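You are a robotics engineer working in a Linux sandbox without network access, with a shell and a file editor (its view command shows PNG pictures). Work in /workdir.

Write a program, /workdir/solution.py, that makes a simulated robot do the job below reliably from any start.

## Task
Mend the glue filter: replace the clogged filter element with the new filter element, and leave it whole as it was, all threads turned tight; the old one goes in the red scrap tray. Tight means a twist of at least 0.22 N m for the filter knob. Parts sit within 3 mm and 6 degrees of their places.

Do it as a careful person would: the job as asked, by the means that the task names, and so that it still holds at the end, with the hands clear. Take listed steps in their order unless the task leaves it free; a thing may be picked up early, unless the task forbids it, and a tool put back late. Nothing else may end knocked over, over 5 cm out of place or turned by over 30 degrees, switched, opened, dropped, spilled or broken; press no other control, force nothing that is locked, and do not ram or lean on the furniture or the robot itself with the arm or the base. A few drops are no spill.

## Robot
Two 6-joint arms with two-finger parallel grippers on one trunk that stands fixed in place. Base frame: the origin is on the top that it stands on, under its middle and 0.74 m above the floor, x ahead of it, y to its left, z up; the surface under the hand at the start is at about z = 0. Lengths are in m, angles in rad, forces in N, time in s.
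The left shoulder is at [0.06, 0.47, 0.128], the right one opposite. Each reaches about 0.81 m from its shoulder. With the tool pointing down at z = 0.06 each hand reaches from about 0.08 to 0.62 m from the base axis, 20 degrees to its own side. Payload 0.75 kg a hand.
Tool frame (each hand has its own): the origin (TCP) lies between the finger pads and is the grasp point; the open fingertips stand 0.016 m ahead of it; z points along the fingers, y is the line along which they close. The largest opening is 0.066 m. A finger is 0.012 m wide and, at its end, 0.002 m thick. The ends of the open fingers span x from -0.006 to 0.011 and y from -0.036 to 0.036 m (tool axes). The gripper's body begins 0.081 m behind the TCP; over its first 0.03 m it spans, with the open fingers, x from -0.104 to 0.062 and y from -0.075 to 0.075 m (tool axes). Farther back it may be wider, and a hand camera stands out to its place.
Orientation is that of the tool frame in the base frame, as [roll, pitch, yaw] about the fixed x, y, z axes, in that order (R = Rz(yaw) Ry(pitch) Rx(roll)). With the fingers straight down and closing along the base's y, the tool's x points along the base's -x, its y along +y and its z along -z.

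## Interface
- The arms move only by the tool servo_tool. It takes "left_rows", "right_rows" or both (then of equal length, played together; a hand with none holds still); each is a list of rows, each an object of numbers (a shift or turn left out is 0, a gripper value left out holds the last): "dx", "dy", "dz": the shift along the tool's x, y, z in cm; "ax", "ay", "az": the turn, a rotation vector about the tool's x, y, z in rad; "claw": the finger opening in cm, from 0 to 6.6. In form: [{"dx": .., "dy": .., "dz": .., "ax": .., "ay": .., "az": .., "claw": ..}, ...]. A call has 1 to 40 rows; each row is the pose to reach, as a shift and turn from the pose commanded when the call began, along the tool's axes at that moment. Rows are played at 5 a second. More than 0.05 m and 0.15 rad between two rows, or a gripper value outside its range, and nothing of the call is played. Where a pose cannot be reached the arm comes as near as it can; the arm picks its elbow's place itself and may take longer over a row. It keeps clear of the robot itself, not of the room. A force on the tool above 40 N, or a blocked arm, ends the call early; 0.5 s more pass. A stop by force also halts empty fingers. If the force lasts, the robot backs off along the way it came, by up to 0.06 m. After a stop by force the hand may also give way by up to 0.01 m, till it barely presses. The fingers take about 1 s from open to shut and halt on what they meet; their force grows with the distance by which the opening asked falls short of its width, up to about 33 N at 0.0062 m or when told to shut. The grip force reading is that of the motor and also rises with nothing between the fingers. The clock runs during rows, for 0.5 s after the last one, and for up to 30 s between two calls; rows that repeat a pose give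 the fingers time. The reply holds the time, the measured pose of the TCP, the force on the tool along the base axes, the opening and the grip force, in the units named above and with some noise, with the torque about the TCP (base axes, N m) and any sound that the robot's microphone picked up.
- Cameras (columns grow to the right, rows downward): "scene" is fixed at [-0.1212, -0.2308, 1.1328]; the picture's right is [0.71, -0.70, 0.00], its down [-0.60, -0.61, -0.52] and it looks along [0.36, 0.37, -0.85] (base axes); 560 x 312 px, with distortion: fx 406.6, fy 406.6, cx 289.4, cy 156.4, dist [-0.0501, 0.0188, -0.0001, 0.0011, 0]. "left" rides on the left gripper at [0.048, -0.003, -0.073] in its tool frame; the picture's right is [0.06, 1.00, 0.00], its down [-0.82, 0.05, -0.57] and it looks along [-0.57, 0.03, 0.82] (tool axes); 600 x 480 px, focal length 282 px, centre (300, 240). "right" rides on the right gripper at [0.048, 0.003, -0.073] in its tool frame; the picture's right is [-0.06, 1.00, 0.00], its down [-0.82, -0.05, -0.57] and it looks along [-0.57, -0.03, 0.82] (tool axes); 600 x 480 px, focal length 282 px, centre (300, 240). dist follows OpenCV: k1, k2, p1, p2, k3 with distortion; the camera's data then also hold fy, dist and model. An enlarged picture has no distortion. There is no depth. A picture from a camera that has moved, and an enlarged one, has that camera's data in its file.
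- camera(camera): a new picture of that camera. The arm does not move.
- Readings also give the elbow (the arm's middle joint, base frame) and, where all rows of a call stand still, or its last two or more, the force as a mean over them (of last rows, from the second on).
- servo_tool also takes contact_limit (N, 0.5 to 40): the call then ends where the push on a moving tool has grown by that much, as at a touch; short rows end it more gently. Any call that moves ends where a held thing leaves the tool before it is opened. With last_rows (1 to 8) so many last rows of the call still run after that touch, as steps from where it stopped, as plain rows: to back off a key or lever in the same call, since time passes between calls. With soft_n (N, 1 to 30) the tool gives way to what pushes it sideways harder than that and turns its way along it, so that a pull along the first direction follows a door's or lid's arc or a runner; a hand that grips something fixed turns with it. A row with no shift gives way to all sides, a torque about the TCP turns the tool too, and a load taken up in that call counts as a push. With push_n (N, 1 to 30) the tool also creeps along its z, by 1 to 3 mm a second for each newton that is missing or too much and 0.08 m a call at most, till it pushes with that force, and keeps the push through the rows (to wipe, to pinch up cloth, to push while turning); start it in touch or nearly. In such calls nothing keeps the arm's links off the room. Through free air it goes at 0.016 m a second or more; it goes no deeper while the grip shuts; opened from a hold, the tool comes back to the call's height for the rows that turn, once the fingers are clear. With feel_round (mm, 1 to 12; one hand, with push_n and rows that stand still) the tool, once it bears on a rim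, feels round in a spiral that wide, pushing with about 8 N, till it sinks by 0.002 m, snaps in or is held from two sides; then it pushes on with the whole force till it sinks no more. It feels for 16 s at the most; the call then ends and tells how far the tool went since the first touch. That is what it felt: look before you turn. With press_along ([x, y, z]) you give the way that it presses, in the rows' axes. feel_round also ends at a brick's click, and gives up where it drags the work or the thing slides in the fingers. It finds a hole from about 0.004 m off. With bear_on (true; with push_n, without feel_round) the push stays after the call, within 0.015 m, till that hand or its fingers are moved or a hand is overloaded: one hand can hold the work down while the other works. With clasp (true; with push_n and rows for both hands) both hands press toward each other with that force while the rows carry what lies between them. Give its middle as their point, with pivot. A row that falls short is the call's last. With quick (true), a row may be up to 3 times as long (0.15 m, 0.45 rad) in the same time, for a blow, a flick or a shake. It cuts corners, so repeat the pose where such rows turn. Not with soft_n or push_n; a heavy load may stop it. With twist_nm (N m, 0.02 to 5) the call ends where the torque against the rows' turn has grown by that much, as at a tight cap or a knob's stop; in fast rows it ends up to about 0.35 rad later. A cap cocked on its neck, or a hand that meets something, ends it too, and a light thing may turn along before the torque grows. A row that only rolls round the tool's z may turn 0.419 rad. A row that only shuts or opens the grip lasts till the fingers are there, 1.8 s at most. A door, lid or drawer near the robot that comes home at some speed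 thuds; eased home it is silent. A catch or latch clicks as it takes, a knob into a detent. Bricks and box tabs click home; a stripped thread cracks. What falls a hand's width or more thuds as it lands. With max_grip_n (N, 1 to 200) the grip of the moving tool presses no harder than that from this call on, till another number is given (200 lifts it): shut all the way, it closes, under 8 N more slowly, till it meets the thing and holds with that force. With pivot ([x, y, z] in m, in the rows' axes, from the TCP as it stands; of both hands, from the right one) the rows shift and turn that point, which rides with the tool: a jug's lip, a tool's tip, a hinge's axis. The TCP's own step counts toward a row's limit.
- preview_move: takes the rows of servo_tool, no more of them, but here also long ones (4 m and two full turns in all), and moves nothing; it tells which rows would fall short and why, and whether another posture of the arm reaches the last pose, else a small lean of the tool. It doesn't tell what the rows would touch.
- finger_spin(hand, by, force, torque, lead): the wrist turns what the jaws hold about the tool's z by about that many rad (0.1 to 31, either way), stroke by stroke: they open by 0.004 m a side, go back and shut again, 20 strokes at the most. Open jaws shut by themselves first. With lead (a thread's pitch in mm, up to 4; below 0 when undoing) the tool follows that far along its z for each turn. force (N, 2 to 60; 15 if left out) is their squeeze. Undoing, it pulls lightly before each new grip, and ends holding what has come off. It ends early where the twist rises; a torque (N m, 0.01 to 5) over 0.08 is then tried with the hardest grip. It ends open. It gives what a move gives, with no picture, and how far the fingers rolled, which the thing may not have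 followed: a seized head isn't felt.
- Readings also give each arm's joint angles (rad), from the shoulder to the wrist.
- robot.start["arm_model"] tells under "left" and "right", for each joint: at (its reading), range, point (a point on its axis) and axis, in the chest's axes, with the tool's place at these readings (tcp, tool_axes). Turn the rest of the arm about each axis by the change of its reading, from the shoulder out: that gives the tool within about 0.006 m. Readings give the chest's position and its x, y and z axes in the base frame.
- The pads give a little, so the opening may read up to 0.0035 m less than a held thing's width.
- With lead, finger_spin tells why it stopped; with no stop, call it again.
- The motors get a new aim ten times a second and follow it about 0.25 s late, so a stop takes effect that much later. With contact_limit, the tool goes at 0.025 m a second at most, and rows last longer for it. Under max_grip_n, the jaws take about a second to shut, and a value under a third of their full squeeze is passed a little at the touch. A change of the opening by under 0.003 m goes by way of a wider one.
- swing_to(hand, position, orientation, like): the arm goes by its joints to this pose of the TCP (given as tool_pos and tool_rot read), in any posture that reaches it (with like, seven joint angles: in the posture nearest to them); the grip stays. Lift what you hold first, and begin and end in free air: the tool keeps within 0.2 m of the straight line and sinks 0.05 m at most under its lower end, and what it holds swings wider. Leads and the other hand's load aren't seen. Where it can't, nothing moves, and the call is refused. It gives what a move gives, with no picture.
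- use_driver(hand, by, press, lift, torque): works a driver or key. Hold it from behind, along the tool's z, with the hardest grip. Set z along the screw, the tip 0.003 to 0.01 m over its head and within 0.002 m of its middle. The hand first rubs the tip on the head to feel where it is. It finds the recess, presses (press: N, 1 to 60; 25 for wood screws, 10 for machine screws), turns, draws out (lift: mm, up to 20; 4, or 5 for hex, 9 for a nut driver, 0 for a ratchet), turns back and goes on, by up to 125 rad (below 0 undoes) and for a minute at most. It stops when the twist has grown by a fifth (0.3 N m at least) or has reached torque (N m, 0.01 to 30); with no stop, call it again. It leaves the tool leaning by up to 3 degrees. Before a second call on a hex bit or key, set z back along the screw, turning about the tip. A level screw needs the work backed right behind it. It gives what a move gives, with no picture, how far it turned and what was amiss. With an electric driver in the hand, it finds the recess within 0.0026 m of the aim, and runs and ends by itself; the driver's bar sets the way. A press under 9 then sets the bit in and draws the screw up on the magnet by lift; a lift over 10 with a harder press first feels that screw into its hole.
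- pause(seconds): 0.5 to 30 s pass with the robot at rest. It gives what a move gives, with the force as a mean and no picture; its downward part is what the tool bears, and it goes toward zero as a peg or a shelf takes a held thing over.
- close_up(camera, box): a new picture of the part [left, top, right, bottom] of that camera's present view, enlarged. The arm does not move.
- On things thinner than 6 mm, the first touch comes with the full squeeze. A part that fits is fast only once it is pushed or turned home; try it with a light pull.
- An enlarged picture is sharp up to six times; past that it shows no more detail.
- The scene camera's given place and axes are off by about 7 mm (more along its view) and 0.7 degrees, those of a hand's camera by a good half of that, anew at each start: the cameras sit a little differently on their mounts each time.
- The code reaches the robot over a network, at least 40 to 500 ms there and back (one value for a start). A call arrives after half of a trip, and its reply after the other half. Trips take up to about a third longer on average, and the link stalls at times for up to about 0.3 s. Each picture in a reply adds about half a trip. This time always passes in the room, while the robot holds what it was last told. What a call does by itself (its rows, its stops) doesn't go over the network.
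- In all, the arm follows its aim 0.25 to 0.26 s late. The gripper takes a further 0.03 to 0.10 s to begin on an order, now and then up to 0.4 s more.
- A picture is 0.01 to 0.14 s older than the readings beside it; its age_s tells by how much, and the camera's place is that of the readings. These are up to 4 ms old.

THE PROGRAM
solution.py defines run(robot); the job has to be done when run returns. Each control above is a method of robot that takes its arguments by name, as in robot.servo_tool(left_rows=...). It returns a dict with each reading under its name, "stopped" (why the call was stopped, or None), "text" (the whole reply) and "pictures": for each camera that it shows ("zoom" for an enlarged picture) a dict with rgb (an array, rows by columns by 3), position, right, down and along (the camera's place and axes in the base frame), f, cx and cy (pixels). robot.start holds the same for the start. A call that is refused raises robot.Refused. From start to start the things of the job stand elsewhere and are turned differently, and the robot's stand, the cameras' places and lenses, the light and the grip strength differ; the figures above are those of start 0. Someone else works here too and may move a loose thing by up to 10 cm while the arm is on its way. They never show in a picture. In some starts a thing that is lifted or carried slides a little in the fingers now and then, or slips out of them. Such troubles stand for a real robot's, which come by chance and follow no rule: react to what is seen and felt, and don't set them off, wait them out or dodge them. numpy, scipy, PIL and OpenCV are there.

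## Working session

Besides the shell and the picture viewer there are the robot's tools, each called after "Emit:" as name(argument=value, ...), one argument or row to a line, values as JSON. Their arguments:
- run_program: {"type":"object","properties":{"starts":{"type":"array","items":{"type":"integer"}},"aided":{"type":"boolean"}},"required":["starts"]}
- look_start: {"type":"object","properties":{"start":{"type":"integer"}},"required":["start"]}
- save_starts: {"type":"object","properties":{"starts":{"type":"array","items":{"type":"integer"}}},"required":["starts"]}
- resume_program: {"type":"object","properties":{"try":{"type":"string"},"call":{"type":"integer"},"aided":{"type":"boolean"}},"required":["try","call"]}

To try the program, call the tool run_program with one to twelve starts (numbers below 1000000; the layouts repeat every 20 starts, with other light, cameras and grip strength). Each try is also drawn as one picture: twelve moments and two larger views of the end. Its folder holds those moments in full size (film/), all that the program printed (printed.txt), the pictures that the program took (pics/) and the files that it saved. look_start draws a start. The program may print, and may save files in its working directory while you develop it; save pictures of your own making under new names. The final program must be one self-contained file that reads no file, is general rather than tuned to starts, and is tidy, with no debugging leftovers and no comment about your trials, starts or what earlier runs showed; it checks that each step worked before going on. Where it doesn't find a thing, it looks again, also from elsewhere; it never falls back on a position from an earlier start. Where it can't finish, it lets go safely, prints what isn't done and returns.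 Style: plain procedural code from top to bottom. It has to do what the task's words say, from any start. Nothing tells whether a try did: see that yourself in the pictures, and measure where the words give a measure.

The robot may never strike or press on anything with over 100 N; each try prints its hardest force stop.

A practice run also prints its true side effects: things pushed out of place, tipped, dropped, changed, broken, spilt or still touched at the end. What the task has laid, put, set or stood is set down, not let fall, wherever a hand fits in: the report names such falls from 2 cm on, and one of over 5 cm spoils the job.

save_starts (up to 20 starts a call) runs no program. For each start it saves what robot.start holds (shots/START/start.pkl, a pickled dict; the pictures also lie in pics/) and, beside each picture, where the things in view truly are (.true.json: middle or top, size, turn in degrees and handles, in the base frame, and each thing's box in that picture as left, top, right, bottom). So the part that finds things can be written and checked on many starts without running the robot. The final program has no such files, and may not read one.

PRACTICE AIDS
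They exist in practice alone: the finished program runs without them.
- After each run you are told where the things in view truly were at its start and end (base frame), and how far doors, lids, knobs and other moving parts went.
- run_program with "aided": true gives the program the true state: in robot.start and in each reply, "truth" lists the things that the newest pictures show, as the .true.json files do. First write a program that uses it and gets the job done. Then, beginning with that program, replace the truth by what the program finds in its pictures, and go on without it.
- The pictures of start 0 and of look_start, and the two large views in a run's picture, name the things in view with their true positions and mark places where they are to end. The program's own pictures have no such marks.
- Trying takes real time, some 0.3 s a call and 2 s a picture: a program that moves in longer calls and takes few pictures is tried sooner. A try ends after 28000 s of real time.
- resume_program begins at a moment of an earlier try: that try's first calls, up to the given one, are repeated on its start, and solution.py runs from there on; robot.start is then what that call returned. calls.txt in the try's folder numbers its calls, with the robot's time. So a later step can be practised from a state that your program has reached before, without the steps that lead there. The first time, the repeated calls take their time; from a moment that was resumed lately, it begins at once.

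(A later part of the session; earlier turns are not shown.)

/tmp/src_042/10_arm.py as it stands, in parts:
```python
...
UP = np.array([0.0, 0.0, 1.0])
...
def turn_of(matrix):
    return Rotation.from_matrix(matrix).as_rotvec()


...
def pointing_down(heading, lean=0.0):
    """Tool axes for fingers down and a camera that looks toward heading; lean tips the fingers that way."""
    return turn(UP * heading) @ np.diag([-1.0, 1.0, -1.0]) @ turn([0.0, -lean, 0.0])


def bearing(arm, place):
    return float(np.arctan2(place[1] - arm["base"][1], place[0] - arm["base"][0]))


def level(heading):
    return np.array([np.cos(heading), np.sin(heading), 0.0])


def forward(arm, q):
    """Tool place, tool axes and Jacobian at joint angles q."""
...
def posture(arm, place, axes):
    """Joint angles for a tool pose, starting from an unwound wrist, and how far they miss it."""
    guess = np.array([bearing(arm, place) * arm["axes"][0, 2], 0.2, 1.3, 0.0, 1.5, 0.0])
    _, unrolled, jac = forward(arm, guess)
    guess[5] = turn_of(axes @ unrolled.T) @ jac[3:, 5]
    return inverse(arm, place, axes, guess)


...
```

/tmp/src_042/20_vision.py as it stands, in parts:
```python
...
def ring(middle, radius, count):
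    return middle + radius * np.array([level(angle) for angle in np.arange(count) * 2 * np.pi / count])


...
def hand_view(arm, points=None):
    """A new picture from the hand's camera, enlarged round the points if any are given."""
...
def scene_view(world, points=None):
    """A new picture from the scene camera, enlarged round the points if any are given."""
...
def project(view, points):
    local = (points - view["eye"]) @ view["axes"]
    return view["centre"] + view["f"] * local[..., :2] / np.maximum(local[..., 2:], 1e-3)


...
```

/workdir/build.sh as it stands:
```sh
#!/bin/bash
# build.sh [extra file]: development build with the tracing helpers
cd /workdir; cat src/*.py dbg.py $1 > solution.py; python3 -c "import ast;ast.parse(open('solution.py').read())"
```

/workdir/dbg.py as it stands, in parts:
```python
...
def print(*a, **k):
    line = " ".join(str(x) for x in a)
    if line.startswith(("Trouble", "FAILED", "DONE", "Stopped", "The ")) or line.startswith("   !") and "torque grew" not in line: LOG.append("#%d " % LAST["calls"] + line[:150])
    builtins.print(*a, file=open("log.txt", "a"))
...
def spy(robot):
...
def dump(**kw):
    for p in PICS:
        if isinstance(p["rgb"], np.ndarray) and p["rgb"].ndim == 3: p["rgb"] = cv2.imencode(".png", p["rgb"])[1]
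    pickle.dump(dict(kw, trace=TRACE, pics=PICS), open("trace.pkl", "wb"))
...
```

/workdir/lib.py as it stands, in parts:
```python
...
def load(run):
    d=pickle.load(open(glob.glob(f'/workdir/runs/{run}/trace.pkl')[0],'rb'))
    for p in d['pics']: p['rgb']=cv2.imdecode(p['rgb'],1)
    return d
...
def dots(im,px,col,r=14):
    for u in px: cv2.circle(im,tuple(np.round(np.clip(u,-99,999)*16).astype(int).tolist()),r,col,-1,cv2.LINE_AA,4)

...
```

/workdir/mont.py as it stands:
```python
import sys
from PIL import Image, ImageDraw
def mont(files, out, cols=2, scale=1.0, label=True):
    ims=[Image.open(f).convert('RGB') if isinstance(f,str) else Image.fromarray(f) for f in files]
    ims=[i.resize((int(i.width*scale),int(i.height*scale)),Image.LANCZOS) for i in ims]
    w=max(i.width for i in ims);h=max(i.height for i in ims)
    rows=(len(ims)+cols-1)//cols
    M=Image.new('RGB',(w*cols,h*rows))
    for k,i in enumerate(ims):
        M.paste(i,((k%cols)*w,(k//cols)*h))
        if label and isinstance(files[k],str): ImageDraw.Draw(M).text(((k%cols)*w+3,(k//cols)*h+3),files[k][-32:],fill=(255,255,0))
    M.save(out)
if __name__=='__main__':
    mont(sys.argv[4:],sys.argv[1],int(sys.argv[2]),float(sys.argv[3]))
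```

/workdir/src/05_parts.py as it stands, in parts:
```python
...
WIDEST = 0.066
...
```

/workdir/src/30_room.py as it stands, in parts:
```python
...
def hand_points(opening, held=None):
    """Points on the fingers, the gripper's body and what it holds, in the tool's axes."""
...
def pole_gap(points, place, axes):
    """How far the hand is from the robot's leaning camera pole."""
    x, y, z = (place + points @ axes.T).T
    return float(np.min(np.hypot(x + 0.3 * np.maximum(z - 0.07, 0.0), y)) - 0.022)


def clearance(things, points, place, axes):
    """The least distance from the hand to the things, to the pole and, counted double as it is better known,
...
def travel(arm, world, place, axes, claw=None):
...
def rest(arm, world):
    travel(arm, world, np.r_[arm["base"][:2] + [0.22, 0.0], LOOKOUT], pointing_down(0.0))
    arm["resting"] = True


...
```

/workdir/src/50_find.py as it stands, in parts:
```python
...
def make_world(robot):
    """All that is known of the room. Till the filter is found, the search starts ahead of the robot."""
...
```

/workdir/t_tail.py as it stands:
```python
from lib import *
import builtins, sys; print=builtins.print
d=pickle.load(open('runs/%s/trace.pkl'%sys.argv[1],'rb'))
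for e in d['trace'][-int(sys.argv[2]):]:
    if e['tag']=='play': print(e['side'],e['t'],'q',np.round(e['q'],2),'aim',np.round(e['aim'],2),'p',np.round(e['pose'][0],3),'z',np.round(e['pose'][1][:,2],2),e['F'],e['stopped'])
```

Emit:
run_program(
  starts=[163,23,24,27,106,133,134,145],
  aided=true,
)

```text
start 163: the program ran to its end; ended at 704 s after 290 calls; force stops 0; side effects: none; picture: runs/044_start163/film.png
truly, at the start (base frame, m): new filter element middle [0.263, 0.131, 0.03], turned -152.0 degrees; filter housing middle [0.148, 0.07, 0.087], turned -90.0 degrees; filter knob middle [0.148, 0.07, 0.155], turned -90.0 degrees; red scrap tray top [0.248, 0.35, 0.004], turned -90.0 degrees; red scrap tray middle [0.248, 0.35, 0.018], turned -90.0 degrees; leaflet middle [0.465, 0.161, 0.133], turned -100.0 degrees
truly, at the end (base frame, m): filter housing middle [0.149, 0.069, 0.087], turned 23.0 degrees; fibre washer middle [0.076, 0.217, 0.003], turned -123.0 degrees; filter knob middle [0.111, 0.254, 0.012], turned -160.0 degrees; clogged filter element middle [0.247, 0.349, 0.034], turned -47.0 degrees; red scrap tray top [0.248, 0.35, 0.004], turned -90.0 degrees; leaflet middle [0.465, 0.161, 0.133], turned -100.0 degrees; red scrap tray middle [0.248, 0.35, 0.018], turned -90.0 degrees
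#289 Trouble: the left arm has no smooth way to where it is needed
#290 Trouble: the left arm has no smooth way to where it is needed
#290 Trouble: the left arm has no smooth way to where it is needed
#290 Trouble: the left arm has no smooth way to where it is needed
#290 Trouble: the left arm has no smooth way to where it is needed
#290 Trouble: the left arm has no smooth way to where it is needed
#290 Trouble: the left arm has no smooth way to where it is needed
#290 Trouble: the left arm has no smooth way to where it is needed
#290 Trouble: the left arm has no smooth way to where it is needed
#290 Trouble: the left arm has no smooth way to where it is needed
#290 Trouble: the left arm has no smooth way to where it is needed
#290 Trouble: the left arm has no smooth way to where it is needed
#290 Stopped, as it went wrong too often with the washer. Not done: putting on the washer, putting on the knob, tightening the knob, a last look into the t
#290 The left arm stays where it is: the left arm has no smooth way to where it is needed

start 23: the program ran to its end; ended at 785 s after 394 calls; force stops 0; side effects: none; picture: runs/044_start23/film.png
truly, at the start (base frame, m): new filter element middle [0.263, 0.131, 0.03], turned -152.0 degrees; filter housing middle [0.148, 0.07, 0.087], turned -90.0 degrees; filter knob middle [0.148, 0.07, 0.155], turned -90.0 degrees; red scrap tray top [0.248, 0.35, 0.004], turned -90.0 degrees; red scrap tray middle [0.248, 0.35, 0.018], turned -90.0 degrees; leaflet middle [0.465, 0.161, 0.133], turned -100.0 degrees
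truly, at the end (base frame, m): filter housing middle [0.148, 0.07, 0.087], turned 24.0 degrees; filter knob middle [0.148, 0.07, 0.155], turned 167.0 degrees; clogged filter element middle [0.237, 0.342, 0.034], turned -42.0 degrees; red scrap tray middle [0.248, 0.35, 0.018], turned -90.0 degrees; leaflet middle [0.465, 0.161, 0.133], turned -100.0 degrees
#177    ! left 381.8 stopped in row 7 (left hand): the force on the tool changed by as much as was asked; the commanded pose now lies on the row's line, as
#393 The filter has its new element and is tight; the old one is in the tray.

start 24: the program ran to its end; ended at 945 s after 397 calls; force stops 0; side effects: none; picture: runs/044_start24/film.png
truly, at the start (base frame, m): new filter element middle [0.252, 0.031, 0.03], turned -153.0 degrees; filter housing middle [0.148, 0.02, 0.087], turned -90.0 degrees; filter knob middle [0.148, 0.02, 0.155], turned -90.0 degrees; red scrap tray top [0.248, 0.3, 0.004], turned -90.0 degrees; red scrap tray middle [0.248, 0.3, 0.018], turned -90.0 degrees; leaflet middle [0.412, -0.014, 0.133], turned -89.0 degrees
truly, at the end (base frame, m): filter housing middle [0.148, 0.021, 0.087], turned -90.0 degrees; filter knob middle [0.148, 0.02, 0.155], turned 173.0 degrees; clogged filter element middle [0.25, 0.297, 0.034], turned -53.0 degrees; red scrap tray top [0.248, 0.3, 0.004], turned -90.0 degrees; red scrap tray middle [0.248, 0.3, 0.018], turned -90.0 degrees
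#396 The filter has its new element and is tight; the old one is in the tray.

start 27: the program ran to its end; ended at 927 s after 393 calls; force stops 0; side effects: none; picture: runs/044_start27/film.png
truly, at the start (base frame, m): new filter element middle [0.11, -0.205, 0.03], turned -155.0 degrees; filter housing middle [0.148, 0.02, 0.087], turned -90.0 degrees; filter knob middle [0.148, 0.02, 0.155], turned -90.0 degrees; red scrap tray top [0.248, 0.3, 0.004], turned -90.0 degrees; red scrap tray middle [0.248, 0.3, 0.018], turned -90.0 degrees; leaflet middle [0.458, 0.057, 0.133], turned -99.0 degrees
truly, at the end (base frame, m): filter housing middle [0.148, 0.02, 0.087], turned -90.0 degrees; filter knob middle [0.148, 0.02, 0.155], turned 125.0 degrees; clogged filter element middle [0.239, 0.293, 0.034], turned -51.0 degrees; red scrap tray top [0.248, 0.3, 0.004], turned -90.0 degrees; red scrap tray middle [0.248, 0.3, 0.018], turned -90.0 degrees
#392 The filter has its new element and is tight; the old one is in the tray.

start 106: the program ran to its end; ended at 970 s after 415 calls; force stops 0; side effects: none; picture: runs/044_start106/film.png
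truly, at the start (base frame, m): new filter element middle [0.198, -0.09, 0.03], turned -125.0 degrees; filter housing middle [0.148, 0.07, 0.087], turned -90.0 degrees; filter knob middle [0.148, 0.07, 0.155], turned -90.0 degrees; red scrap tray top [0.248, 0.35, 0.004], turned -90.0 degrees; red scrap tray middle [0.248, 0.35, 0.018], turned -90.0 degrees
truly, at the end (base frame, m): filter housing middle [0.148, 0.069, 0.087], turned -89.0 degrees; filter knob middle [0.148, 0.07, 0.155], turned -170.0 degrees; clogged filter element middle [0.247, 0.348, 0.034], turned -46.0 degrees; red scrap tray top [0.248, 0.35, 0.004], turned -90.0 degrees; red scrap tray middle [0.248, 0.35, 0.018], turned -90.0 degrees
#162    ! left 400.9 stopped in row 12 (left hand): the held thing left the tool; the commanded pose is now the measured one []
#163 Trouble: the gasket has left the fingers
#295    ! left 717.6 stopped in row 3 (left hand): the force on the tool changed by as much as was asked; the commanded pose now lies on the row's line, as
#414 The filter has its new element and is tight; the old one is in the tray.

start 133: the program ran to its end; ended at 619 s after 279 calls; force stops 0; side effects: none; picture: runs/044_start133/film.png
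truly, at the start (base frame, m): new filter element middle [0.245, 0.086, 0.03], turned 99.0 degrees; filter housing middle [0.148, 0.02, 0.087], turned -90.0 degrees; filter knob middle [0.148, 0.02, 0.155], turned -90.0 degrees; red scrap tray top [0.248, 0.3, 0.004], turned -90.0 degrees; red scrap tray middle [0.248, 0.3, 0.018], turned -90.0 degrees
truly, at the end (base frame, m): new filter element middle [0.148, 0.02, 0.073], turned 85.0 degrees; element gasket middle [0.12, 0.36, 0.004], turned -82.0 degrees; end disc middle [0.157, 0.165, 0.007], turned -38.0 degrees; filter housing middle [0.0, 0.14, 0.052], turned -43.0 degrees; fibre washer middle [0.103, 0.23, 0.003], turned 79.0 degrees; filter knob middle [0.107, 0.201, 0.012], turned -157.0 degrees; clogged filter element middle [0.242, 0.3, 0.034], turned -53.0 degrees; red scrap tray top [0.248, 0.3, 0.004], turned -90.0 degrees; red scrap tray middle [0.248, 0.3, 0.018], turned -90.0 degrees
#126    ! left 289.8 stopped in row 7 (left hand): the held thing left the tool; the commanded pose is now the measured one []
#127 Trouble: the washer has left the fingers
#222 Trouble: the gasket is not where it was
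#228 Trouble: no arm can take the gasket where it is
#233 Trouble: no arm can take the gasket where it is
#238 Trouble: no arm can take the gasket where it is
#243 Trouble: no arm can take the gasket where it is
#248 Trouble: no arm can take the gasket where it is
#253 Trouble: no arm can take the gasket where it is
#258 Trouble: no arm can take the gasket where it is
#263 Trouble: no arm can take the gasket where it is
#268 Trouble: no arm can take the gasket where it is
#273 Trouble: no arm can take the gasket where it is
#278 Trouble: no arm can take the gasket where it is
#278 Stopped, as it went wrong too often with the gasket. Not done: putting on the gasket, putting on the disc, putting on the housing, putting on the wash

start 134: the program ran to its end; ended at 972 s after 388 calls; force stops 0; side effects: none; picture: runs/044_start134/film.png
truly, at the start (base frame, m): new filter element middle [0.291, 0.023, 0.03], turned 38.0 degrees; filter housing middle [0.148, 0.02, 0.087], turned -90.0 degrees; filter knob middle [0.148, 0.02, 0.155], turned -90.0 degrees; red scrap tray top [0.248, 0.3, 0.004], turned -90.0 degrees; red scrap tray middle [0.248, 0.3, 0.018], turned -90.0 degrees; leaflet middle [0.486, 0.009, 0.133], turned -95.0 degrees
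truly, at the end (base frame, m): filter housing middle [0.148, 0.019, 0.087], turned -91.0 degrees; filter knob middle [0.148, 0.02, 0.155], turned 175.0 degrees; clogged filter element middle [0.248, 0.299, 0.034], turned -55.0 degrees; red scrap tray top [0.248, 0.3, 0.004], turned -90.0 degrees; red scrap tray middle [0.248, 0.3, 0.018], turned -90.0 degrees
#387 The filter has its new element and is tight; the old one is in the tray.

start 145: the program ran to its end; ended at 3245 s after 1192 calls; force stops 0; side effects: ft knob on the floor; picture: runs/044_start145/film.png
truly, at the start (base frame, m): new filter element middle [0.218, 0.114, 0.03], turned 170.0 degrees; filter housing middle [0.102, 0.03, 0.087], turned 90.0 degrees; filter knob middle [0.102, 0.03, 0.155], turned 90.0 degrees; red scrap tray top [0.002, -0.25, 0.004], turned 90.0 degrees; red scrap tray middle [0.002, -0.25, 0.018], turned 90.0 degrees
truly, at the end (base frame, m): new filter element middle [0.279, 0.129, 0.03], turned 86.0 degrees; filter housing middle [0.102, 0.03, 0.087], turned 90.0 degrees; fibre washer middle [0.102, 0.03, 0.141], turned 90.0 degrees; red scrap tray top [0.002, -0.25, 0.004], turned 90.0 degrees; red scrap tray middle [0.002, -0.25, 0.018], turned 90.0 degrees
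#136    ! left 245.8 stopped in row 12 (left hand): the held thing left the tool; the commanded pose is now the measured one []
#137 Trouble: the knob has left the fingers
#239 Trouble: the knob is nowhere to be seen
#344 Trouble: the knob is nowhere to be seen
#430 Trouble: the knob is nowhere to be seen
#521 Trouble: the knob is nowhere to be seen
#614 Trouble: the knob is nowhere to be seen
#710 Trouble: the knob is nowhere to be seen
#809 Trouble: the knob is nowhere to be seen
#904 Trouble: the knob is nowhere to be seen
#999 Trouble: the knob is nowhere to be seen
#1099 Trouble: the knob is nowhere to be seen
#1191 Trouble: the knob is nowhere to be seen
#1191 Stopped, as it went wrong too often with the knob. Not done: taking off the knob, taking off the washer, taking off the housing, taking off the disc,
```

```bash
cd /workdir; grep -n "^==" runs/044_start163/log.txt | tail -4; python3 t_tail.py 044_start163 22 | cut -c1-190; grep -A12 "== putting on the new" runs/044_start133/log.txt | cut -c1-170; grep "gasket on table" runs/044_start133/log.txt | head -2 | cut -c1-200; grep -B6 -A3 "knob has left" runs/044_start145/log.txt | cut -c1-200
```

```text
137:== putting on the new element: call 206
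158:== putting on the gasket: call 224
177:== putting on the disc: call 241
250:== putting on the housing: call 289
left 677.1 q [ 1.36 -0.17  2.57 -0.06 -0.48  0.16] aim [ 1.36 -0.18  2.56 -0.05 -0.49  0.16] p [0.138 0.083 0.133] z [ 0.17 -0.9  -0.39] [-0.2, 0.7, -2.0] None
left 679.5 q [ 1.36 -0.17  2.57 -0.05 -0.47  0.16] aim [ 1.36 -0.18  2.56 -0.06 -0.49  0.16] p [0.137 0.082 0.133] z [ 0.17 -0.9  -0.39] [1.1, 0.5, -2.2] None
left 682.0 q [ 1.36 -0.13  2.58 -0.06 -0.52  0.16] aim [ 1.36 -0.15  2.58 -0.05 -0.53  0.15] p [0.136 0.081 0.123] z [ 0.16 -0.91 -0.39] [0.9, -2.3, -3.1] None
left 684.9 q [ 1.38 -0.02  2.61  0.02 -0.72  0.06] aim [ 1.38 -0.04  2.61  0.01 -0.73  0.07] p [0.139 0.079 0.106] z [ 0.19 -0.92 -0.33] [0.8, -1.1, -4.4] None
left 687.3 q [ 1.38 -0.03  2.61  0.03 -0.72  0.05] aim [ 1.38 -0.04  2.61  0.04 -0.74  0.05] p [0.139 0.08  0.109] z [ 0.19 -0.92 -0.33] [0.2, 0.5, -4.7] None
left 689.7 q [ 1.38 -0.02  2.61  0.03 -0.74  0.06] aim [ 1.38 -0.04  2.61  0.03 -0.74  0.05] p [0.139 0.078 0.109] z [ 0.2  -0.93 -0.32] [-0.6, -0.7, -2.7] None
left 692.2 q [ 1.37  0.01  2.62 -0.   -0.76  0.07] aim [ 1.38 -0.01  2.61  0.01 -0.77  0.07] p [0.139 0.079 0.099] z [ 0.18 -0.92 -0.33] [-1.3, -2.7, -2.8] None
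left 695.2 q [ 1.37  0.02  2.62  0.01 -0.79  0.07] aim [ 1.38  0.01  2.62  0.01 -0.79  0.06] p [0.139 0.079 0.099] z [ 0.19 -0.93 -0.32] [-0.4, 0.3, 0.1] None
left 696.5 q [ 1.38  0.02  2.62  0.02 -0.79  0.07] aim [ 1.38  0.01  2.62  0.01 -0.79  0.06] p [0.139 0.079 0.099] z [ 0.19 -0.93 -0.32] [0.6, 0.5, -0.1] None
left 700.1 q [ 1.38 -0.28  2.52  0.05 -0.39  0.04] aim [ 1.38 -0.3   2.51  0.05 -0.39  0.04] p [0.138 0.078 0.185] z [ 0.19 -0.93 -0.31] [-0.6, -1.3, -0.8] None
left 703.9 q [ 1.38 -0.41  2.39  0.1  -0.15 -0.02] aim [ 1.38 -0.42  2.39  0.15 -0.16 -0.07] p [0.138 0.077 0.246] z [ 0.19 -0.93 -0.3 ] [0.8, -0.7, 1.4] None
== putting on the new element: call 218
  stock gasket 1.0 [ 97. 286.  -0.] 0.4
  stock disc 1.0 [156. 165.  -0.] 0.3
  stock washer 0.99 [102. 231.   0.] 0.6
  stock knob 0.86 [107. 203.   0.] 2.3
  see #222 gasket on table foot [ 88.8 277.6   0. ] moved [-8. -8.  0.] tilt [0. 0.] share 0.00 TRUE [0.12, 0.36, 0.004] foot [0.0, 0.008] tilt 0
Trouble: the gasket is not where it was
    guess [119. 361.   0.] [ 0. -0.  1.] 0.49 0.64
    guess [119. 361.   8.] [-0.  0. -1.] 0.49 0.64
    guess [119. 361.   5.] [-0.06 -0.04  1.  ] 0.51 0.59
    guess [119. 361.   6.] [ 0.02 -0.16  0.99] 0.48 0.56
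    guess [118. 362.   4.] [ 0.1  -0.32  0.94] 0.48 0.56
    guess [119. 361.   2.] [-0.03 -0.02  1.  ] 0.49 0.64
  see #175 gasket on table foot [ 96.5 285.5   0.1] moved [-0.2  0.1  0.1] tilt [-0.  0.] share 1.00 TRUE [0.097, 0.285, 0.004] foot [0.0, 0.008] tilt 0
  see #222 gasket on table foot [ 88.8 277.6   0. ] moved [-8. -8.  0.] tilt [0. 0.] share 0.00 TRUE [0.12, 0.36, 0.004] foot [0.0, 0.008] tilt 0
twisted left t 237.2 p [ 98.1  27.  178.2] tilt [0.02 1.11] w 34.3 g 32.5 F [-1.4, 12.5, -4.6] M [-0.03, -0.05, -0.02] 
rise 4.8 left t 239.0 p [ 98.6  25.9 183. ] tilt [0.09 0.91] w 34.3 g 32.9 F [0.7, -1.6, -0.7] M [0.03, 0.05, 0.01] 
  see #134 knob held foot [ 98.8  24.6 155. ] moved [ 0.4 -1.6 -0.3] tilt [0. 0.] share 0.98 TRUE [0.102, 0.028, 0.168] foot [0.156, 0.18] tilt 1
  hold [ 1.6 -0.7 28. ] [-0.9  0.1]
lifted left t 241.0 p [ 99.1  24.3 197.2] tilt [0.16 0.48] w 34.3 g 33.1 F [0.8, -3.9, 1.7] M [0.15, 0.08, -0.02] 
   ! left 245.8 stopped in row 12 (left hand): the held thing left the tool; the commanded pose is now the measured one []
Trouble: the knob has left the fingers
    guess [40. 41.  6.] [ 0. -0.  1.] 0.31 0.31
    guess [39. 38. -3.] [ 0. -0.  1.] 0.31 0.46
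    guess [39. 24. 31.] [ 0.09  1.   -0.01] 0.38 0.38
```

View /workdir/runs/044_start133/film.png

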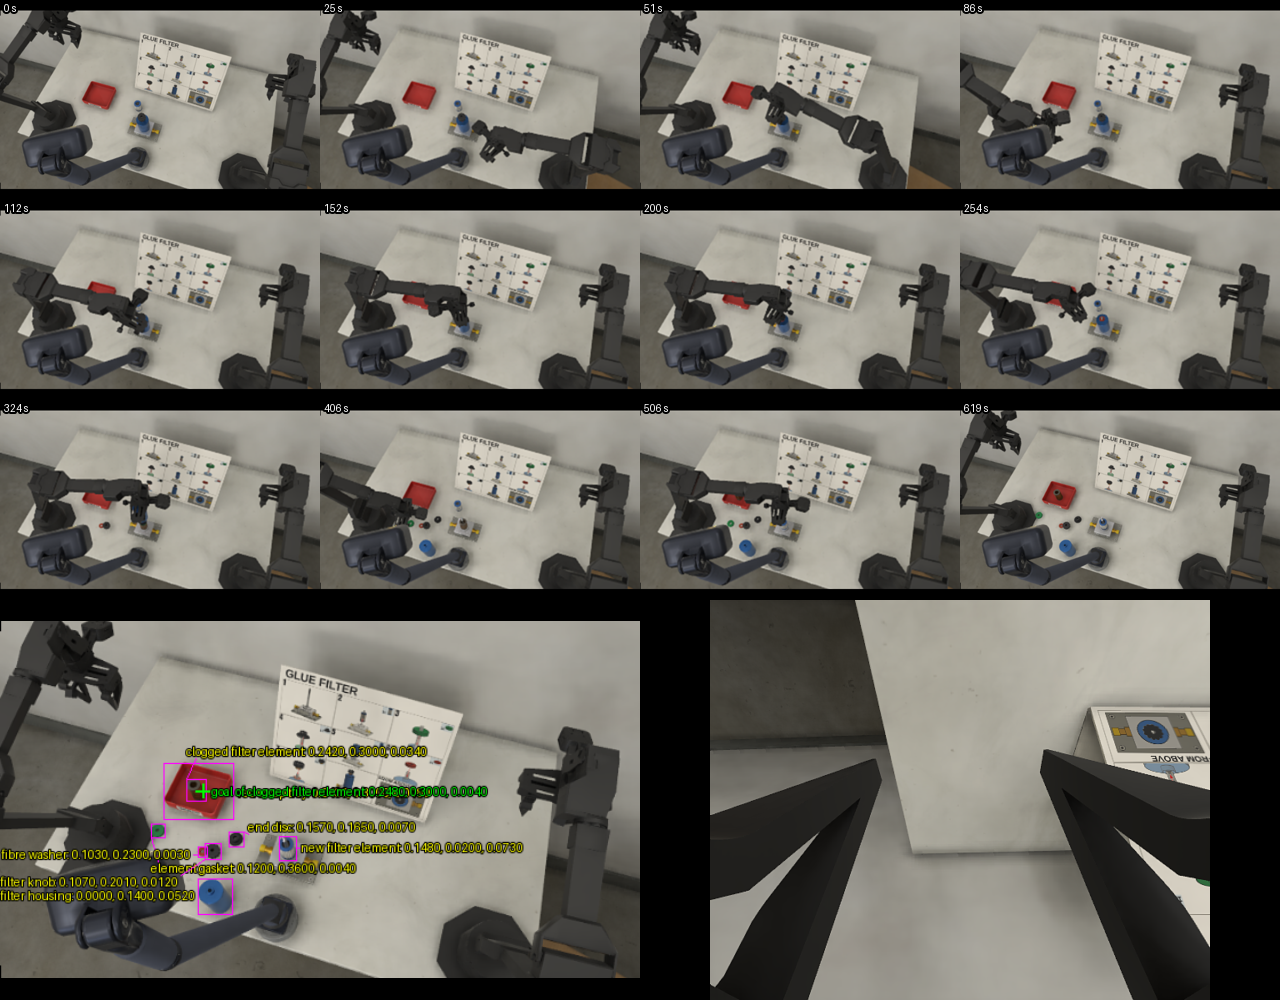

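```bash
cd /workdir; sed -n 178,251p runs/044_start163/log.txt | cut -c1-175 | grep -v stock
```

```text
  see #245 housing on table foot [-16.7 139.7  -0.1] moved [ 0.  -0.  -0.1] tilt [0.4 0.5] share 0.70 TRUE [-0.008, 0.142, 0.052] foot [0.0, 0.104] tilt 0
   hover left t 594.9 miss [ 0.3 -1.3 84.5] deg [ 0.1 -0.2  0. ] F [-0.5, -0.9, -0.9]
   down left t 600.8 miss [ 0.1  0.6 -0.4] deg [ 0.1  0.  -0. ] F [0.5, 0.2, -0.8]
   settled left t 600.8 miss [ 0.1  0.6 -0.4] deg [ 0.1  0.  -0. ] F [0.5, 0.2, -0.8]
grip left t 602.8 p [-19.  139.1  53.5] tilt [-0.11  0.05] w 52.7 g 32.8 F [-0.8, 0.9, 0.1] M [-0.1, -0.02, -0.02] 
  see #248 housing held foot [-17.3 139.7   0.8] moved [-0.7 -0.9  0.8] tilt [0.8 0.3] share 0.58 TRUE [-0.008, 0.142, 0.052] foot [0.0, 0.104] tilt 0
  hold [ 1.8  0.4 52.7] [0.8 0. ]
lifted left t 605.3 p [-17.8 141.5  67. ] tilt [0.07 0.31] w 52.5 g 32.3 F [0.6, -0.9, 0.0] M [0.12, 0.01, 0.02] 
  see #251 housing held foot [136.   92.1 159.4] moved [-2.4 21.4 -8.2] tilt [  1.  -16.6] share 0.23 TRUE [0.145, 0.074, 0.206] foot [0.146, 0.267] tilt 31
  see #252 housing held foot [146.9  22.9 156.2] moved [  1.9 -14.1 -34.9] tilt [-9.9 52.1] share 0.20 TRUE [0.145, 0.074, 0.206] foot [0.146, 0.267] tilt 31
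  see #252 housing held foot [153.2   0.3 188.4] moved [  8.6 -38.9   2.2] tilt [-9.2 47.9] share 0.23 TRUE [0.145, 0.074, 0.206] foot [0.146, 0.267] tilt 31
  see #252 housing held foot [153.8   0.4 183. ] moved [  9.8 -41.9   1.5] tilt [-10.4  45.5] share 0.21 TRUE [0.145, 0.074, 0.206] foot [0.146, 0.267] tilt 31
  see #252 housing held foot [144.7  11.6 167.7] moved [  1.4 -34.4  -9.8] tilt [-5.  37.9] share 0.20 TRUE [0.145, 0.074, 0.206] foot [0.146, 0.267] tilt 31
  see #252 housing held foot [141.3  15.3 165.6] moved [ -1.1 -35.   -8.4] tilt [-3.7 35.9] share 0.17 TRUE [0.145, 0.074, 0.206] foot [0.146, 0.267] tilt 31
  see #252 housing held foot [144.   30.1 155.6] moved [  2.5 -24.8 -15.7] tilt [-4.7 25.3] share 0.22 TRUE [0.145, 0.074, 0.206] foot [0.146, 0.267] tilt 31
  see #252 housing held foot [142.6  37.4 151.9] moved [  2.1 -22.6 -17.3] tilt [-3.2 19.6] share 0.21 TRUE [0.145, 0.074, 0.206] foot [0.146, 0.267] tilt 31
  see #252 housing held foot [140.4  40.5 144. ] moved [  0.9 -24.8 -23.9] tilt [ 0.3 11.2] share 0.26 TRUE [0.145, 0.074, 0.206] foot [0.146, 0.267] tilt 31
  see #252 housing held foot [131.3 100.6 166.8] moved [-7.1 29.9 -0.8] tilt [ 2.7 -8.1] share 0.23 TRUE [0.145, 0.074, 0.206] foot [0.146, 0.267] tilt 31
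  see #252 housing held foot [133.   96.4 162.4] moved [-4.3 20.2 -5.5] tilt [  4.  -10.6] share 0.42 TRUE [0.145, 0.074, 0.206] foot [0.146, 0.267] tilt 31
  see #252 housing held foot [132.7  98.7 162.5] moved [-3.6 17.3 -6.7] tilt [  5.7 -28.6] share 0.85 TRUE [0.145, 0.074, 0.206] foot [0.146, 0.267] tilt 31
  see #252 housing held foot [132.7  98.7 162.5] moved [-2.6 12.3 -8.6] tilt [  5.7 -28.6] share 0.84 TRUE [0.145, 0.074, 0.206] foot [0.146, 0.267] tilt 31
  see #252 housing held foot [132.7  98.7 162.5] moved [ -1.7   7.5 -11.4] tilt [  5.7 -28.6] share 0.84 TRUE [0.145, 0.074, 0.206] foot [0.146, 0.267] tilt 31
  see #252 housing held foot [132.3 101.1 164.1] moved [ -1.2   5.7 -13.3] tilt [  8.4 -38. ] share 0.57 TRUE [0.145, 0.074, 0.206] foot [0.146, 0.267] tilt 31
  see #252 housing held foot [132.3 101.1 164.1] moved [ -0.6   2.  -17.4] tilt [  7.3 -38.4] share 0.56 TRUE [0.145, 0.074, 0.206] foot [0.146, 0.267] tilt 31
  see #252 housing held foot [131.8 105.2 145.1] moved [ -0.4   3.  -41. ] tilt [  8.6 -42.7] share 0.56 TRUE [0.145, 0.074, 0.206] foot [0.146, 0.267] tilt 31
  see #252 housing held foot [132.2 105.7 176.3] moved [  0.5   1.3 -14.7] tilt [  9.8 -50.2] share 0.19 TRUE [0.145, 0.074, 0.206] foot [0.146, 0.267] tilt 31
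  hold [30.2  0.2 58.5] [-27.8   0. ]
   before left t 620.0 miss [1.1 1.5 0.7] deg [0.1 0.  0.2] F [1.2, 1.6, -1.4]
   settled left t 627.3 miss [ 0.2 -0.1 -0.1] deg [ 0.   0.2 -0. ] F [0.2, 0.5, -1.1]
   through left t 629.8 miss [ 0.4 -0.7  1.7] deg [-0.3 -0.2  0.1] F [-0.3, 0.7, 1.7]
  see #258 housing held foot [139.5  69.3 153.2] moved [-1.7  1.8 -1.5] tilt [-0.6  5.9] share 0.19 TRUE [0.148, 0.07, 0.206] foot [0.146, 0.267] tilt 35
  see #259 housing held foot [155.9  -4.3 200.1] moved [  5.1 -23.7  15.9] tilt [-11.7  52.7] share 0.32 TRUE [0.148, 0.07, 0.206] foot [0.146, 0.267] tilt 35
  see #259 housing held foot [157.1 -21.8 183. ] moved [  7.  -44.8   5.4] tilt [-8.4 47.8] share 0.39 TRUE [0.148, 0.07, 0.206] foot [0.146, 0.267] tilt 35
  see #259 housing held foot [157.7 -14.4 173.9] moved [  8.5 -41.9   2.4] tilt [-8.8 42.5] share 0.39 TRUE [0.148, 0.07, 0.206] foot [0.146, 0.267] tilt 35
  see #259 housing held foot [153.1  15.5 158.6] moved [  5.  -17.4  -7.6] tilt [-5.6 23.9] share 0.48 TRUE [0.148, 0.07, 0.206] foot [0.146, 0.267] tilt 35
  see #259 housing held foot [154.6  14.7 157.8] moved [  7.6 -24.3  -4.1] tilt [-6.1 21.4] share 0.61 TRUE [0.148, 0.07, 0.206] foot [0.146, 0.267] tilt 35
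  see #259 housing held foot [155.7  16.7 157.4] moved [ 10.1 -28.9  -1.1] tilt [-7.2 19.2] share 0.63 TRUE [0.148, 0.07, 0.206] foot [0.146, 0.267] tilt 35
  see #259 housing held foot [153.3  18.8 157.5] moved [  9.1 -33.8   1.4] tilt [-5.7 20.6] share 0.51 TRUE [0.148, 0.07, 0.206] foot [0.146, 0.267] tilt 35
  see #259 housing held foot [155.1  17.9 157.9] moved [ 12.5 -42.1   3.1] tilt [-7.5 21.2] share 0.50 TRUE [0.148, 0.07, 0.206] foot [0.146, 0.267] tilt 35
  see #259 housing held foot [148.2  40.5 151.9] moved [  7.  -27.   -2.8] tilt [-1.9  4.4] share 0.40 TRUE [0.148, 0.07, 0.206] foot [0.146, 0.267] tilt 35
  see #259 housing held foot [133.8  88.9 159.8] moved [-5.9 14.1  4.1] tilt [  3.9 -14.9] share 0.16 TRUE [0.148, 0.07, 0.206] foot [0.146, 0.267] tilt 35
  see #259 housing held foot [137.7  93.8 162.2] moved [-0.5 11.8  4.3] tilt [  4.5 -29.9] share 0.45 TRUE [0.148, 0.07, 0.206] foot [0.146, 0.267] tilt 35
  see #259 housing held foot [134.9  98.3 164.1] moved [-1.9  9.5  3.1] tilt [  6.3 -32.7] share 0.66 TRUE [0.148, 0.07, 0.206] foot [0.146, 0.267] tilt 35
  see #259 housing held foot [134.9  98.3 164.1] moved [-0.6  3.3 -1.1] tilt [  6.3 -32.7] share 0.66 TRUE [0.148, 0.07, 0.206] foot [0.146, 0.267] tilt 35
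  see #259 housing held foot [134.9  98.3 164.2] moved [ 0.5 -2.2 -6.2] tilt [  6.3 -32.7] share 0.66 TRUE [0.148, 0.07, 0.206] foot [0.146, 0.267] tilt 35
  see #259 housing held foot [135.4  95.  171.1] moved [  2.  -10.2  -5.1] tilt [  7.5 -40.4] share 0.37 TRUE [0.148, 0.07, 0.206] foot [0.146, 0.267] tilt 35
  see #259 housing held foot [137.1  87.3 186.6] moved [  4.5 -21.7   3.8] tilt [  9.3 -49.6] share 0.23 TRUE [0.148, 0.07, 0.206] foot [0.146, 0.267] tilt 35
  see #259 housing held foot [140.3  80.4 212.9] moved [  8.3 -31.4  23.2] tilt [  6.1 -47.6] share 0.15 TRUE [0.148, 0.07, 0.206] foot [0.146, 0.267] tilt 35
  hold [53.   0.3 34.8] [-51.9  -0.1]
   before left t 637.1 miss [3.6 1.  2.4] deg [-0.4 -0.   0.7] F [0.4, 0.4, -3.2]
   settled left t 649.4 miss [3.6 1.  2.3] deg [ 0.4 -0.2  0.5] F [0.0, 0.5, -0.1]
   through left t 652.4 miss [-1.  -1.3  0.5] deg [-0.2  0.1 -0.1] F [1.1, -3.1, -3.9]
  see #267 housing held foot [144.1  72.1 156.2] moved [4.5 6.5 2.7] tilt [ -1.1 -13. ] share 0.47 TRUE [0.145, 0.068, 0.205] foot [0.145, 0.265] tilt 22
  hold [52.9  6.  28.7] [-55.9  -3.9]
   before left t 655.0 miss [1.7 0.4 1.7] deg [-0.3  0.2  0.2] F [-0.1, 0.9, -1.0]
   settled left t 667.3 miss [ 0.2 -0.5  1.3] deg [ 0.3 -0.  -0.3] F [-0.2, 0.3, -2.2]
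   through left t 669.9 miss [-0.3 -1.4 -1.1] deg [ 0.3 -0.2 -0.1] F [0.7, -3.5, -2.0]
  see #275 housing held foot [136.2  76.  154.5] moved [-2.8  2.  -0. ] tilt [ 2.3 -6.7] share 0.58 TRUE [0.144, 0.076, 0.203] foot [0.146, 0.26] tilt 13
  hold [53.8  3.6 26.4] [-56.2  -2.6]
   before left t 674.7 miss [ 2.4 -0.3  0.2] deg [-0.1 -0.2  0.5] F [2.4, -2.7, -3.1]
   settled left t 679.5 miss [ 0.3  0.1 -0.1] deg [0.6 0.1 0.3] F [1.1, 0.5, -2.2]
   through left t 682.0 miss [-0.4 -0.7 -2.2] deg [ 0.4 -0.1 -0.2] F [0.9, -2.3, -3.1]
  see #280 housing held foot [135.1  74.7  60.2] moved [-3.  -3.7 -3. ] tilt [ 3.  -3.3] share 0.68 TRUE [0.146, 0.073, 0.111] foot [0.057, 0.165] tilt 4
  hold [55.5  0.1 30.4] [-54.1  -0.1]
   before left t 684.9 miss [ 0.2  0.6 -3.6] deg [ 0.4 -0.1  0.5] F [0.8, -1.1, -4.4]
   settled left t 689.7 miss [ 0.2 -0.4 -0.6] deg [-0.4 -0.3  0.5] F [-0.6, -0.7, -2.7]
   through left t 692.2 miss [ 0.2  0.2 -2.1] deg [ 0.4 -0.4 -0.2] F [-1.3, -2.7, -2.8]
  see #285 housing held foot [141.1  69.3  37.2] moved [0.1 0.2 0.4] tilt [-0.2 -0.4] share 0.67 TRUE [0.148, 0.07, 0.088] foot [0.036, 0.14] tilt 0
  hold [55.2  0.2 30.2] [-54.1   0.1]
   brought down left t 695.2 miss [0.6 0.1 1.7] deg [-0.4 -0.1  0.2] F [-0.4, 0.3, 0.1]
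  see #289 housing on rod foot [140.8  66.6  35.5] moved [  0.3  -2.  -60.5] tilt [-0.2  1. ] share 0.65 TRUE [0.149, 0.069, 0.087] foot [0.035, 0.139] tilt 0
== putting on the housing: call 289
Trouble: the left arm has no smooth way to where it is needed
```

```bash
cd /workdir; cat > /tmp/e.py <<'E'

def run(robot):
    spy(robot)
    world = make_world(robot)
    out = []
    for arm in world["arms"]:
        b = arm["base"] * [1, 1, 0]
        out.append(scene_view(world, np.vstack([ring(b, 0.13, 8), ring(b + 0.15 * UP, 0.1, 8)])))
    left, right = world["arms"]
    travel(right, world, np.array([0.2, -0.05, 0.27]), pointing_down(1.7, 0.8), WIDEST)
    b = left["base"] * [1, 1, 0]
    out.append(hand_view(right, np.vstack([ring(b, 0.13, 8), ring(b + 0.15 * UP, 0.1, 8)])))
    rest(right, world)
    for d, z, lean in ((0.2, 0.1, 0.0), (0.16, 0.06, 0.0), (0.13, 0.04, 0.0), (0.11, 0.04, -0.2), (0.13, 0.04, -0.3)):
      for swing in (0.0, 1.6):
        h = -0.9
        place, axes = b + d * level(h) + z * UP, pointing_down(h + swing, lean)
        q, miss = posture(left, place, axes)
        p0, r0, _ = forward(left, left["aim"]); p, r, _ = forward(left, q)
        values = np.r_[100 * r0.T @ (p - p0), turn_of(r0.T @ r)]
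        rep = robot.preview_move(left_rows=[dict(zip(("dx", "dy", "dz", "ax", "ay", "az"), values.tolist()))])
        builtins.print(d, z, lean, swing, np.round(q, 2), round(miss, 4), rep["text"][:300])
    pickle.dump(out, open("views.pkl", "wb"))
E
./build.sh /tmp/e.py
```

```text
(no output)
```

Emit:
run_program(
  starts=[163],
  aided=true,
)

```text
start 163: the program ran to its end; ended at 21 s after 17 calls; force stops 0; side effects: none; picture: runs/045_start163/film.png
truly, at the start (base frame, m): new filter element middle [0.263, 0.131, 0.03], turned -152.0 degrees; filter housing middle [0.148, 0.07, 0.087], turned -90.0 degrees; filter knob middle [0.148, 0.07, 0.155], turned -90.0 degrees; red scrap tray top [0.248, 0.35, 0.004], turned -90.0 degrees; red scrap tray middle [0.248, 0.35, 0.018], turned -90.0 degrees; leaflet middle [0.465, 0.161, 0.133], turned -100.0 degrees
truly, at the end (base frame, m): new filter element middle [0.263, 0.131, 0.03], turned -152.0 degrees; filter housing middle [0.148, 0.07, 0.087], turned -90.0 degrees; filter knob middle [0.148, 0.07, 0.155], turned -90.0 degrees; red scrap tray top [0.248, 0.35, 0.004], turned -90.0 degrees; red scrap tray middle [0.248, 0.35, 0.018], turned -90.0 degrees; leaflet middle [0.465, 0.161, 0.133], turned -100.0 degrees
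0.2 0.1 0.0 0.0 [ 0.9  -0.43  2.44  0.    1.14 -0.  ] 0.0 every row is in reach
0.2 0.1 0.0 1.6 [ 0.9  -0.43  2.44  0.    1.14  1.6 ] 0.0 every row is in reach
0.16 0.06 0.0 0.0 [ 0.9  -0.51  2.64  0.    1.01 -0.  ] 0.0 every row is in reach
0.16 0.06 0.0 1.6 [ 0.9  -0.51  2.64  0.    1.01  1.6 ] 0.0 left hand would fall short: row 1 (row 1: the arm would meet the robot's body; short by 0.028 m and 0.052 rad; no clear posture reaches the last pose from here; it does with the tool turned by [0.192, 0.175, 0.0] rad about the base axes)
0.13 0.04 0.0 0.0 [ 0.9  -0.58  2.76  0.    0.96 -0.  ] 0.0 left hand would fall short: row 1 (row 1: the arm would meet the robot's body; short by 0.008 m and 0.017 rad; no clear posture reaches the last pose from here; it does with the tool turned by [0.035, 0.262, 0.0] rad about the base axes)
0.13 0.04 0.0 1.6 [ 0.9  -0.59  2.76  0.    0.96  1.6 ] 0.0 left hand would fall short: row 1 (row 1: the arm would meet the robot's body; short by 0.077 m and 0.157 rad; no clear posture reaches the last pose from here)
0.11 0.04 -0.2 0.0 [ 0.9  -0.48  2.72 -0.    1.1  -0.  ] 0.0 left hand would fall short: row 1 (row 1: the arm would meet the robot's body; short by 0.076 m and 0.209 rad; no clear posture reaches the last pose from here)
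0.11 0.04 -0.2 1.6 [ 0.55 -0.64  2.81  0.22  1.05  1.13] 0.0 left hand would fall short: row 1 (row 1: the arm would meet the robot's body; short by 0.079 m and 0.175 rad; no clear posture reaches the last pose from here)
0.13 0.04 -0.3 0.0 [ 0.9  -0.3   2.61 -0.    1.13 -0.  ] 0.0 every row is in reach
0.13 0.04 -0.3 1.6 [ 0.47 -0.5   2.75  0.32  1.03  0.98] 0.0 left hand would fall short: row 1 (row 1: the arm would meet the robot's body; short by 0.078 m and 0.175 rad; no clear posture reaches the last pose from here)
```

```bash
cd /workdir; cat > t_foot.py <<'E'
from lib import *
import builtins; print=builtins.print
V=pickle.load(open('runs/045_start163/views.pkl','rb')); ims=[]
for v,b in zip(V,([0.06,0.47,0],[0.06,-0.47,0],[0.06,0.47,0])):
    im=np.clip((v['image']**0.5)*220,0,255).astype(np.uint8).copy(); b=np.array(b)
    for r,z,c in ((0.1,0,(255,255,0)),(0.1,0.03,(0,255,0)),(0.05,0.08,(255,0,0)),(0.05,0.16,(0,255,255))): dots(im,project(v,ring(b+z*UP,r,60)),c)
    ims.append(im)
mont(ims,'v/a.png',3,1.0)
E
python3 t_foot.py
```

```text
(no output)
```

View /workdir/v/a.png

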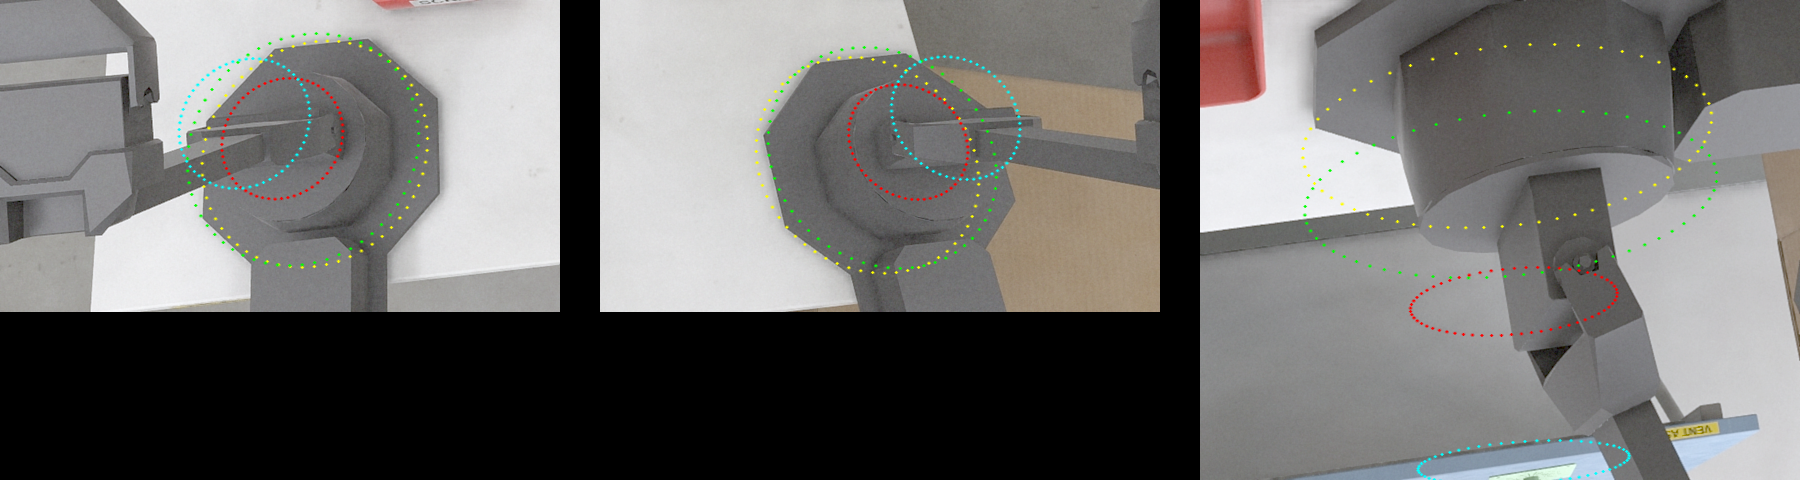

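```bash
cd /workdir; cat > /tmp/e.py <<'E'

def run(robot):
    spy(robot)
    world = make_world(robot)
    left, right = world["arms"]; b = left["base"] * [1, 1, 0]; out = []
    rng = np.random.default_rng(0)
    def row(q):
        p0, r0, _ = forward(left, left["aim"]); p, r, _ = forward(left, q)
        return dict(zip(("dx", "dy", "dz", "ax", "ay", "az"), np.r_[100 * r0.T @ (p - p0), turn_of(r0.T @ r)].tolist()))
    def probe(kind, place, axes, h, info):
        q, miss = posture(left, place, axes)
        if miss > 1e-3: return
        via = posture(left, b + 0.27 * level(h) + 0.2 * UP, pointing_down(h))[0]
        try: text = robot.preview_move(left_rows=[row(via), row((via + q) / 2), row(q)])["text"]
        except robot.Refused as e: text = "refused " + str(e)
        out.append((kind, place, axes, q, info, text))
    travel(left, world, b + 0.27 * level(-0.9) + 0.2 * UP, pointing_down(-0.9), 0.05)
    for k in range(500):
        d, z, lean, swing, h = rng.uniform(0.11, 0.21), rng.choice([0.018, 0.018, 0.055, 0.09, 0.135]), rng.uniform(-0.7, 0.3), rng.uniform(-1.7, 1.7) * rng.choice([0.3, 1]), rng.uniform(-1.9, -0.3)
        probe("foot", b + d * level(h) + z * UP, pointing_down(h + swing, lean), h, (d, z, lean, swing, h))
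    for k in range(400):
        place = np.array([rng.uniform(-0.06, 0.12), rng.uniform(0.03, 0.17), rng.choice([0.018, 0.055, 0.135, 0.19, 0.28])])
        lean, swing, h = rng.uniform(-0.3, 0.7), rng.uniform(-1.7, 1.7), bearing(left, place)
        probe("pole", place, pointing_down(h + swing, lean), h, (lean, swing, h))
    pickle.dump((out, {k: v for k, v in left.items() if k not in ("robot", "reply")}), open("probe.pkl", "wb"))
E
./build.sh /tmp/e.py
```

```text
(no output)
```

Emit:
run_program(
  starts=[163],
  aided=true,
)

```text
start 163: the program ran to its end; ended at 322 s after 902 calls; force stops 0; side effects: none; picture: runs/046_start163/film.png
truly, at the start (base frame, m): new filter element middle [0.263, 0.131, 0.03], turned -152.0 degrees; filter housing middle [0.148, 0.07, 0.087], turned -90.0 degrees; filter knob middle [0.148, 0.07, 0.155], turned -90.0 degrees; red scrap tray top [0.248, 0.35, 0.004], turned -90.0 degrees; red scrap tray middle [0.248, 0.35, 0.018], turned -90.0 degrees; leaflet middle [0.465, 0.161, 0.133], turned -100.0 degrees
truly, at the end (base frame, m): new filter element middle [0.263, 0.131, 0.03], turned -152.0 degrees; filter housing middle [0.148, 0.07, 0.087], turned -90.0 degrees; filter knob middle [0.148, 0.07, 0.155], turned -90.0 degrees; red scrap tray top [0.248, 0.35, 0.004], turned -90.0 degrees; red scrap tray middle [0.248, 0.35, 0.018], turned -90.0 degrees; leaflet middle [0.465, 0.161, 0.133], turned -100.0 degrees
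```

```bash
cd /workdir; cat > t_probe.py <<'E'
from lib import *
import builtins, re, collections; print=builtins.print
out,arm=pickle.load(open('runs/046_start163/probe.pkl','rb'))
print(collections.Counter((o[0],re.sub(r'[-0-9.]+','#',o[5])[:110]) for o in out).most_common(14))
F=[o for o in out if o[0]=='foot']; ok=np.array(['every row' in o[5] for o in F]); I=np.array([o[4] for o in F]); Q=np.array([o[3] for o in F])
from PIL import Image, ImageDraw
im=Image.new('RGB',(1500,900),'white'); D=ImageDraw.Draw(im)
for r,(lo,hi) in enumerate(((0,0.3),(0.3,0.8),(0.8,1.8))):
  for c,zs in enumerate(((0.018,),(0.055,),(0.09,0.135))):
    D.rectangle([c*500+10,r*300+10,c*500+490,r*300+290],outline='black'); D.text((c*500+14,r*300+12),'z %s swing %s-%s; x: d .11-.21, y: lean -.7 (bottom) .. .3'%(zs,lo,hi),fill='black')
    for i,k in zip(I,ok):
        if i[1] in zs and lo<=abs(i[3])<hi:
            x,y=c*500+20+(i[0]-0.11)*4600,r*300+280-(i[2]+0.7)*250; D.ellipse([x-4,y-4,x+4,y+4],fill='green' if k else 'red')
im.save('v/a.png')
P=[o for o in out if o[0]=='pole']; pts=hand_points(0.05)
g=np.array([min(pole_gap(pts,o[1],o[2]),clearance(np.array([(0,0,0.047,0.09)]),pts,o[1],o[2])) for o in P]); k=np.array(['every row' in o[5] for o in P])
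for a in np.arange(-0.03,0.05,0.005):
    m=(g>=a)&(g<a+0.005); print('%.3f'%a,k[m].sum(),(~k[m]).sum())
E
python3 t_probe.py
```

```text
[(('foot', 'every row is in reach'), 375), (('pole', 'every row is in reach'), 319), (('foot', "left hand would fall short: row # (row #: the arm would meet the robot's body; short by # m and # rad; no clea"), 125), (('pole', "left hand would fall short: row # (row #: the arm would meet the robot's body; short by # m and # rad; no clea"), 76), (('pole', "left hand would fall short: row #, # (row #: the arm would meet the robot's body; short by # m and # rad; no c"), 4)]
-0.030 0 2
-0.025 0 11
-0.020 8 30
-0.015 19 17
-0.010 5 6
-0.005 11 5
0.000 18 3
0.005 13 0
0.010 20 0
0.015 27 0
0.020 21 0
0.025 20 0
0.030 12 0
0.035 16 0
0.040 15 0
0.045 13 0
```

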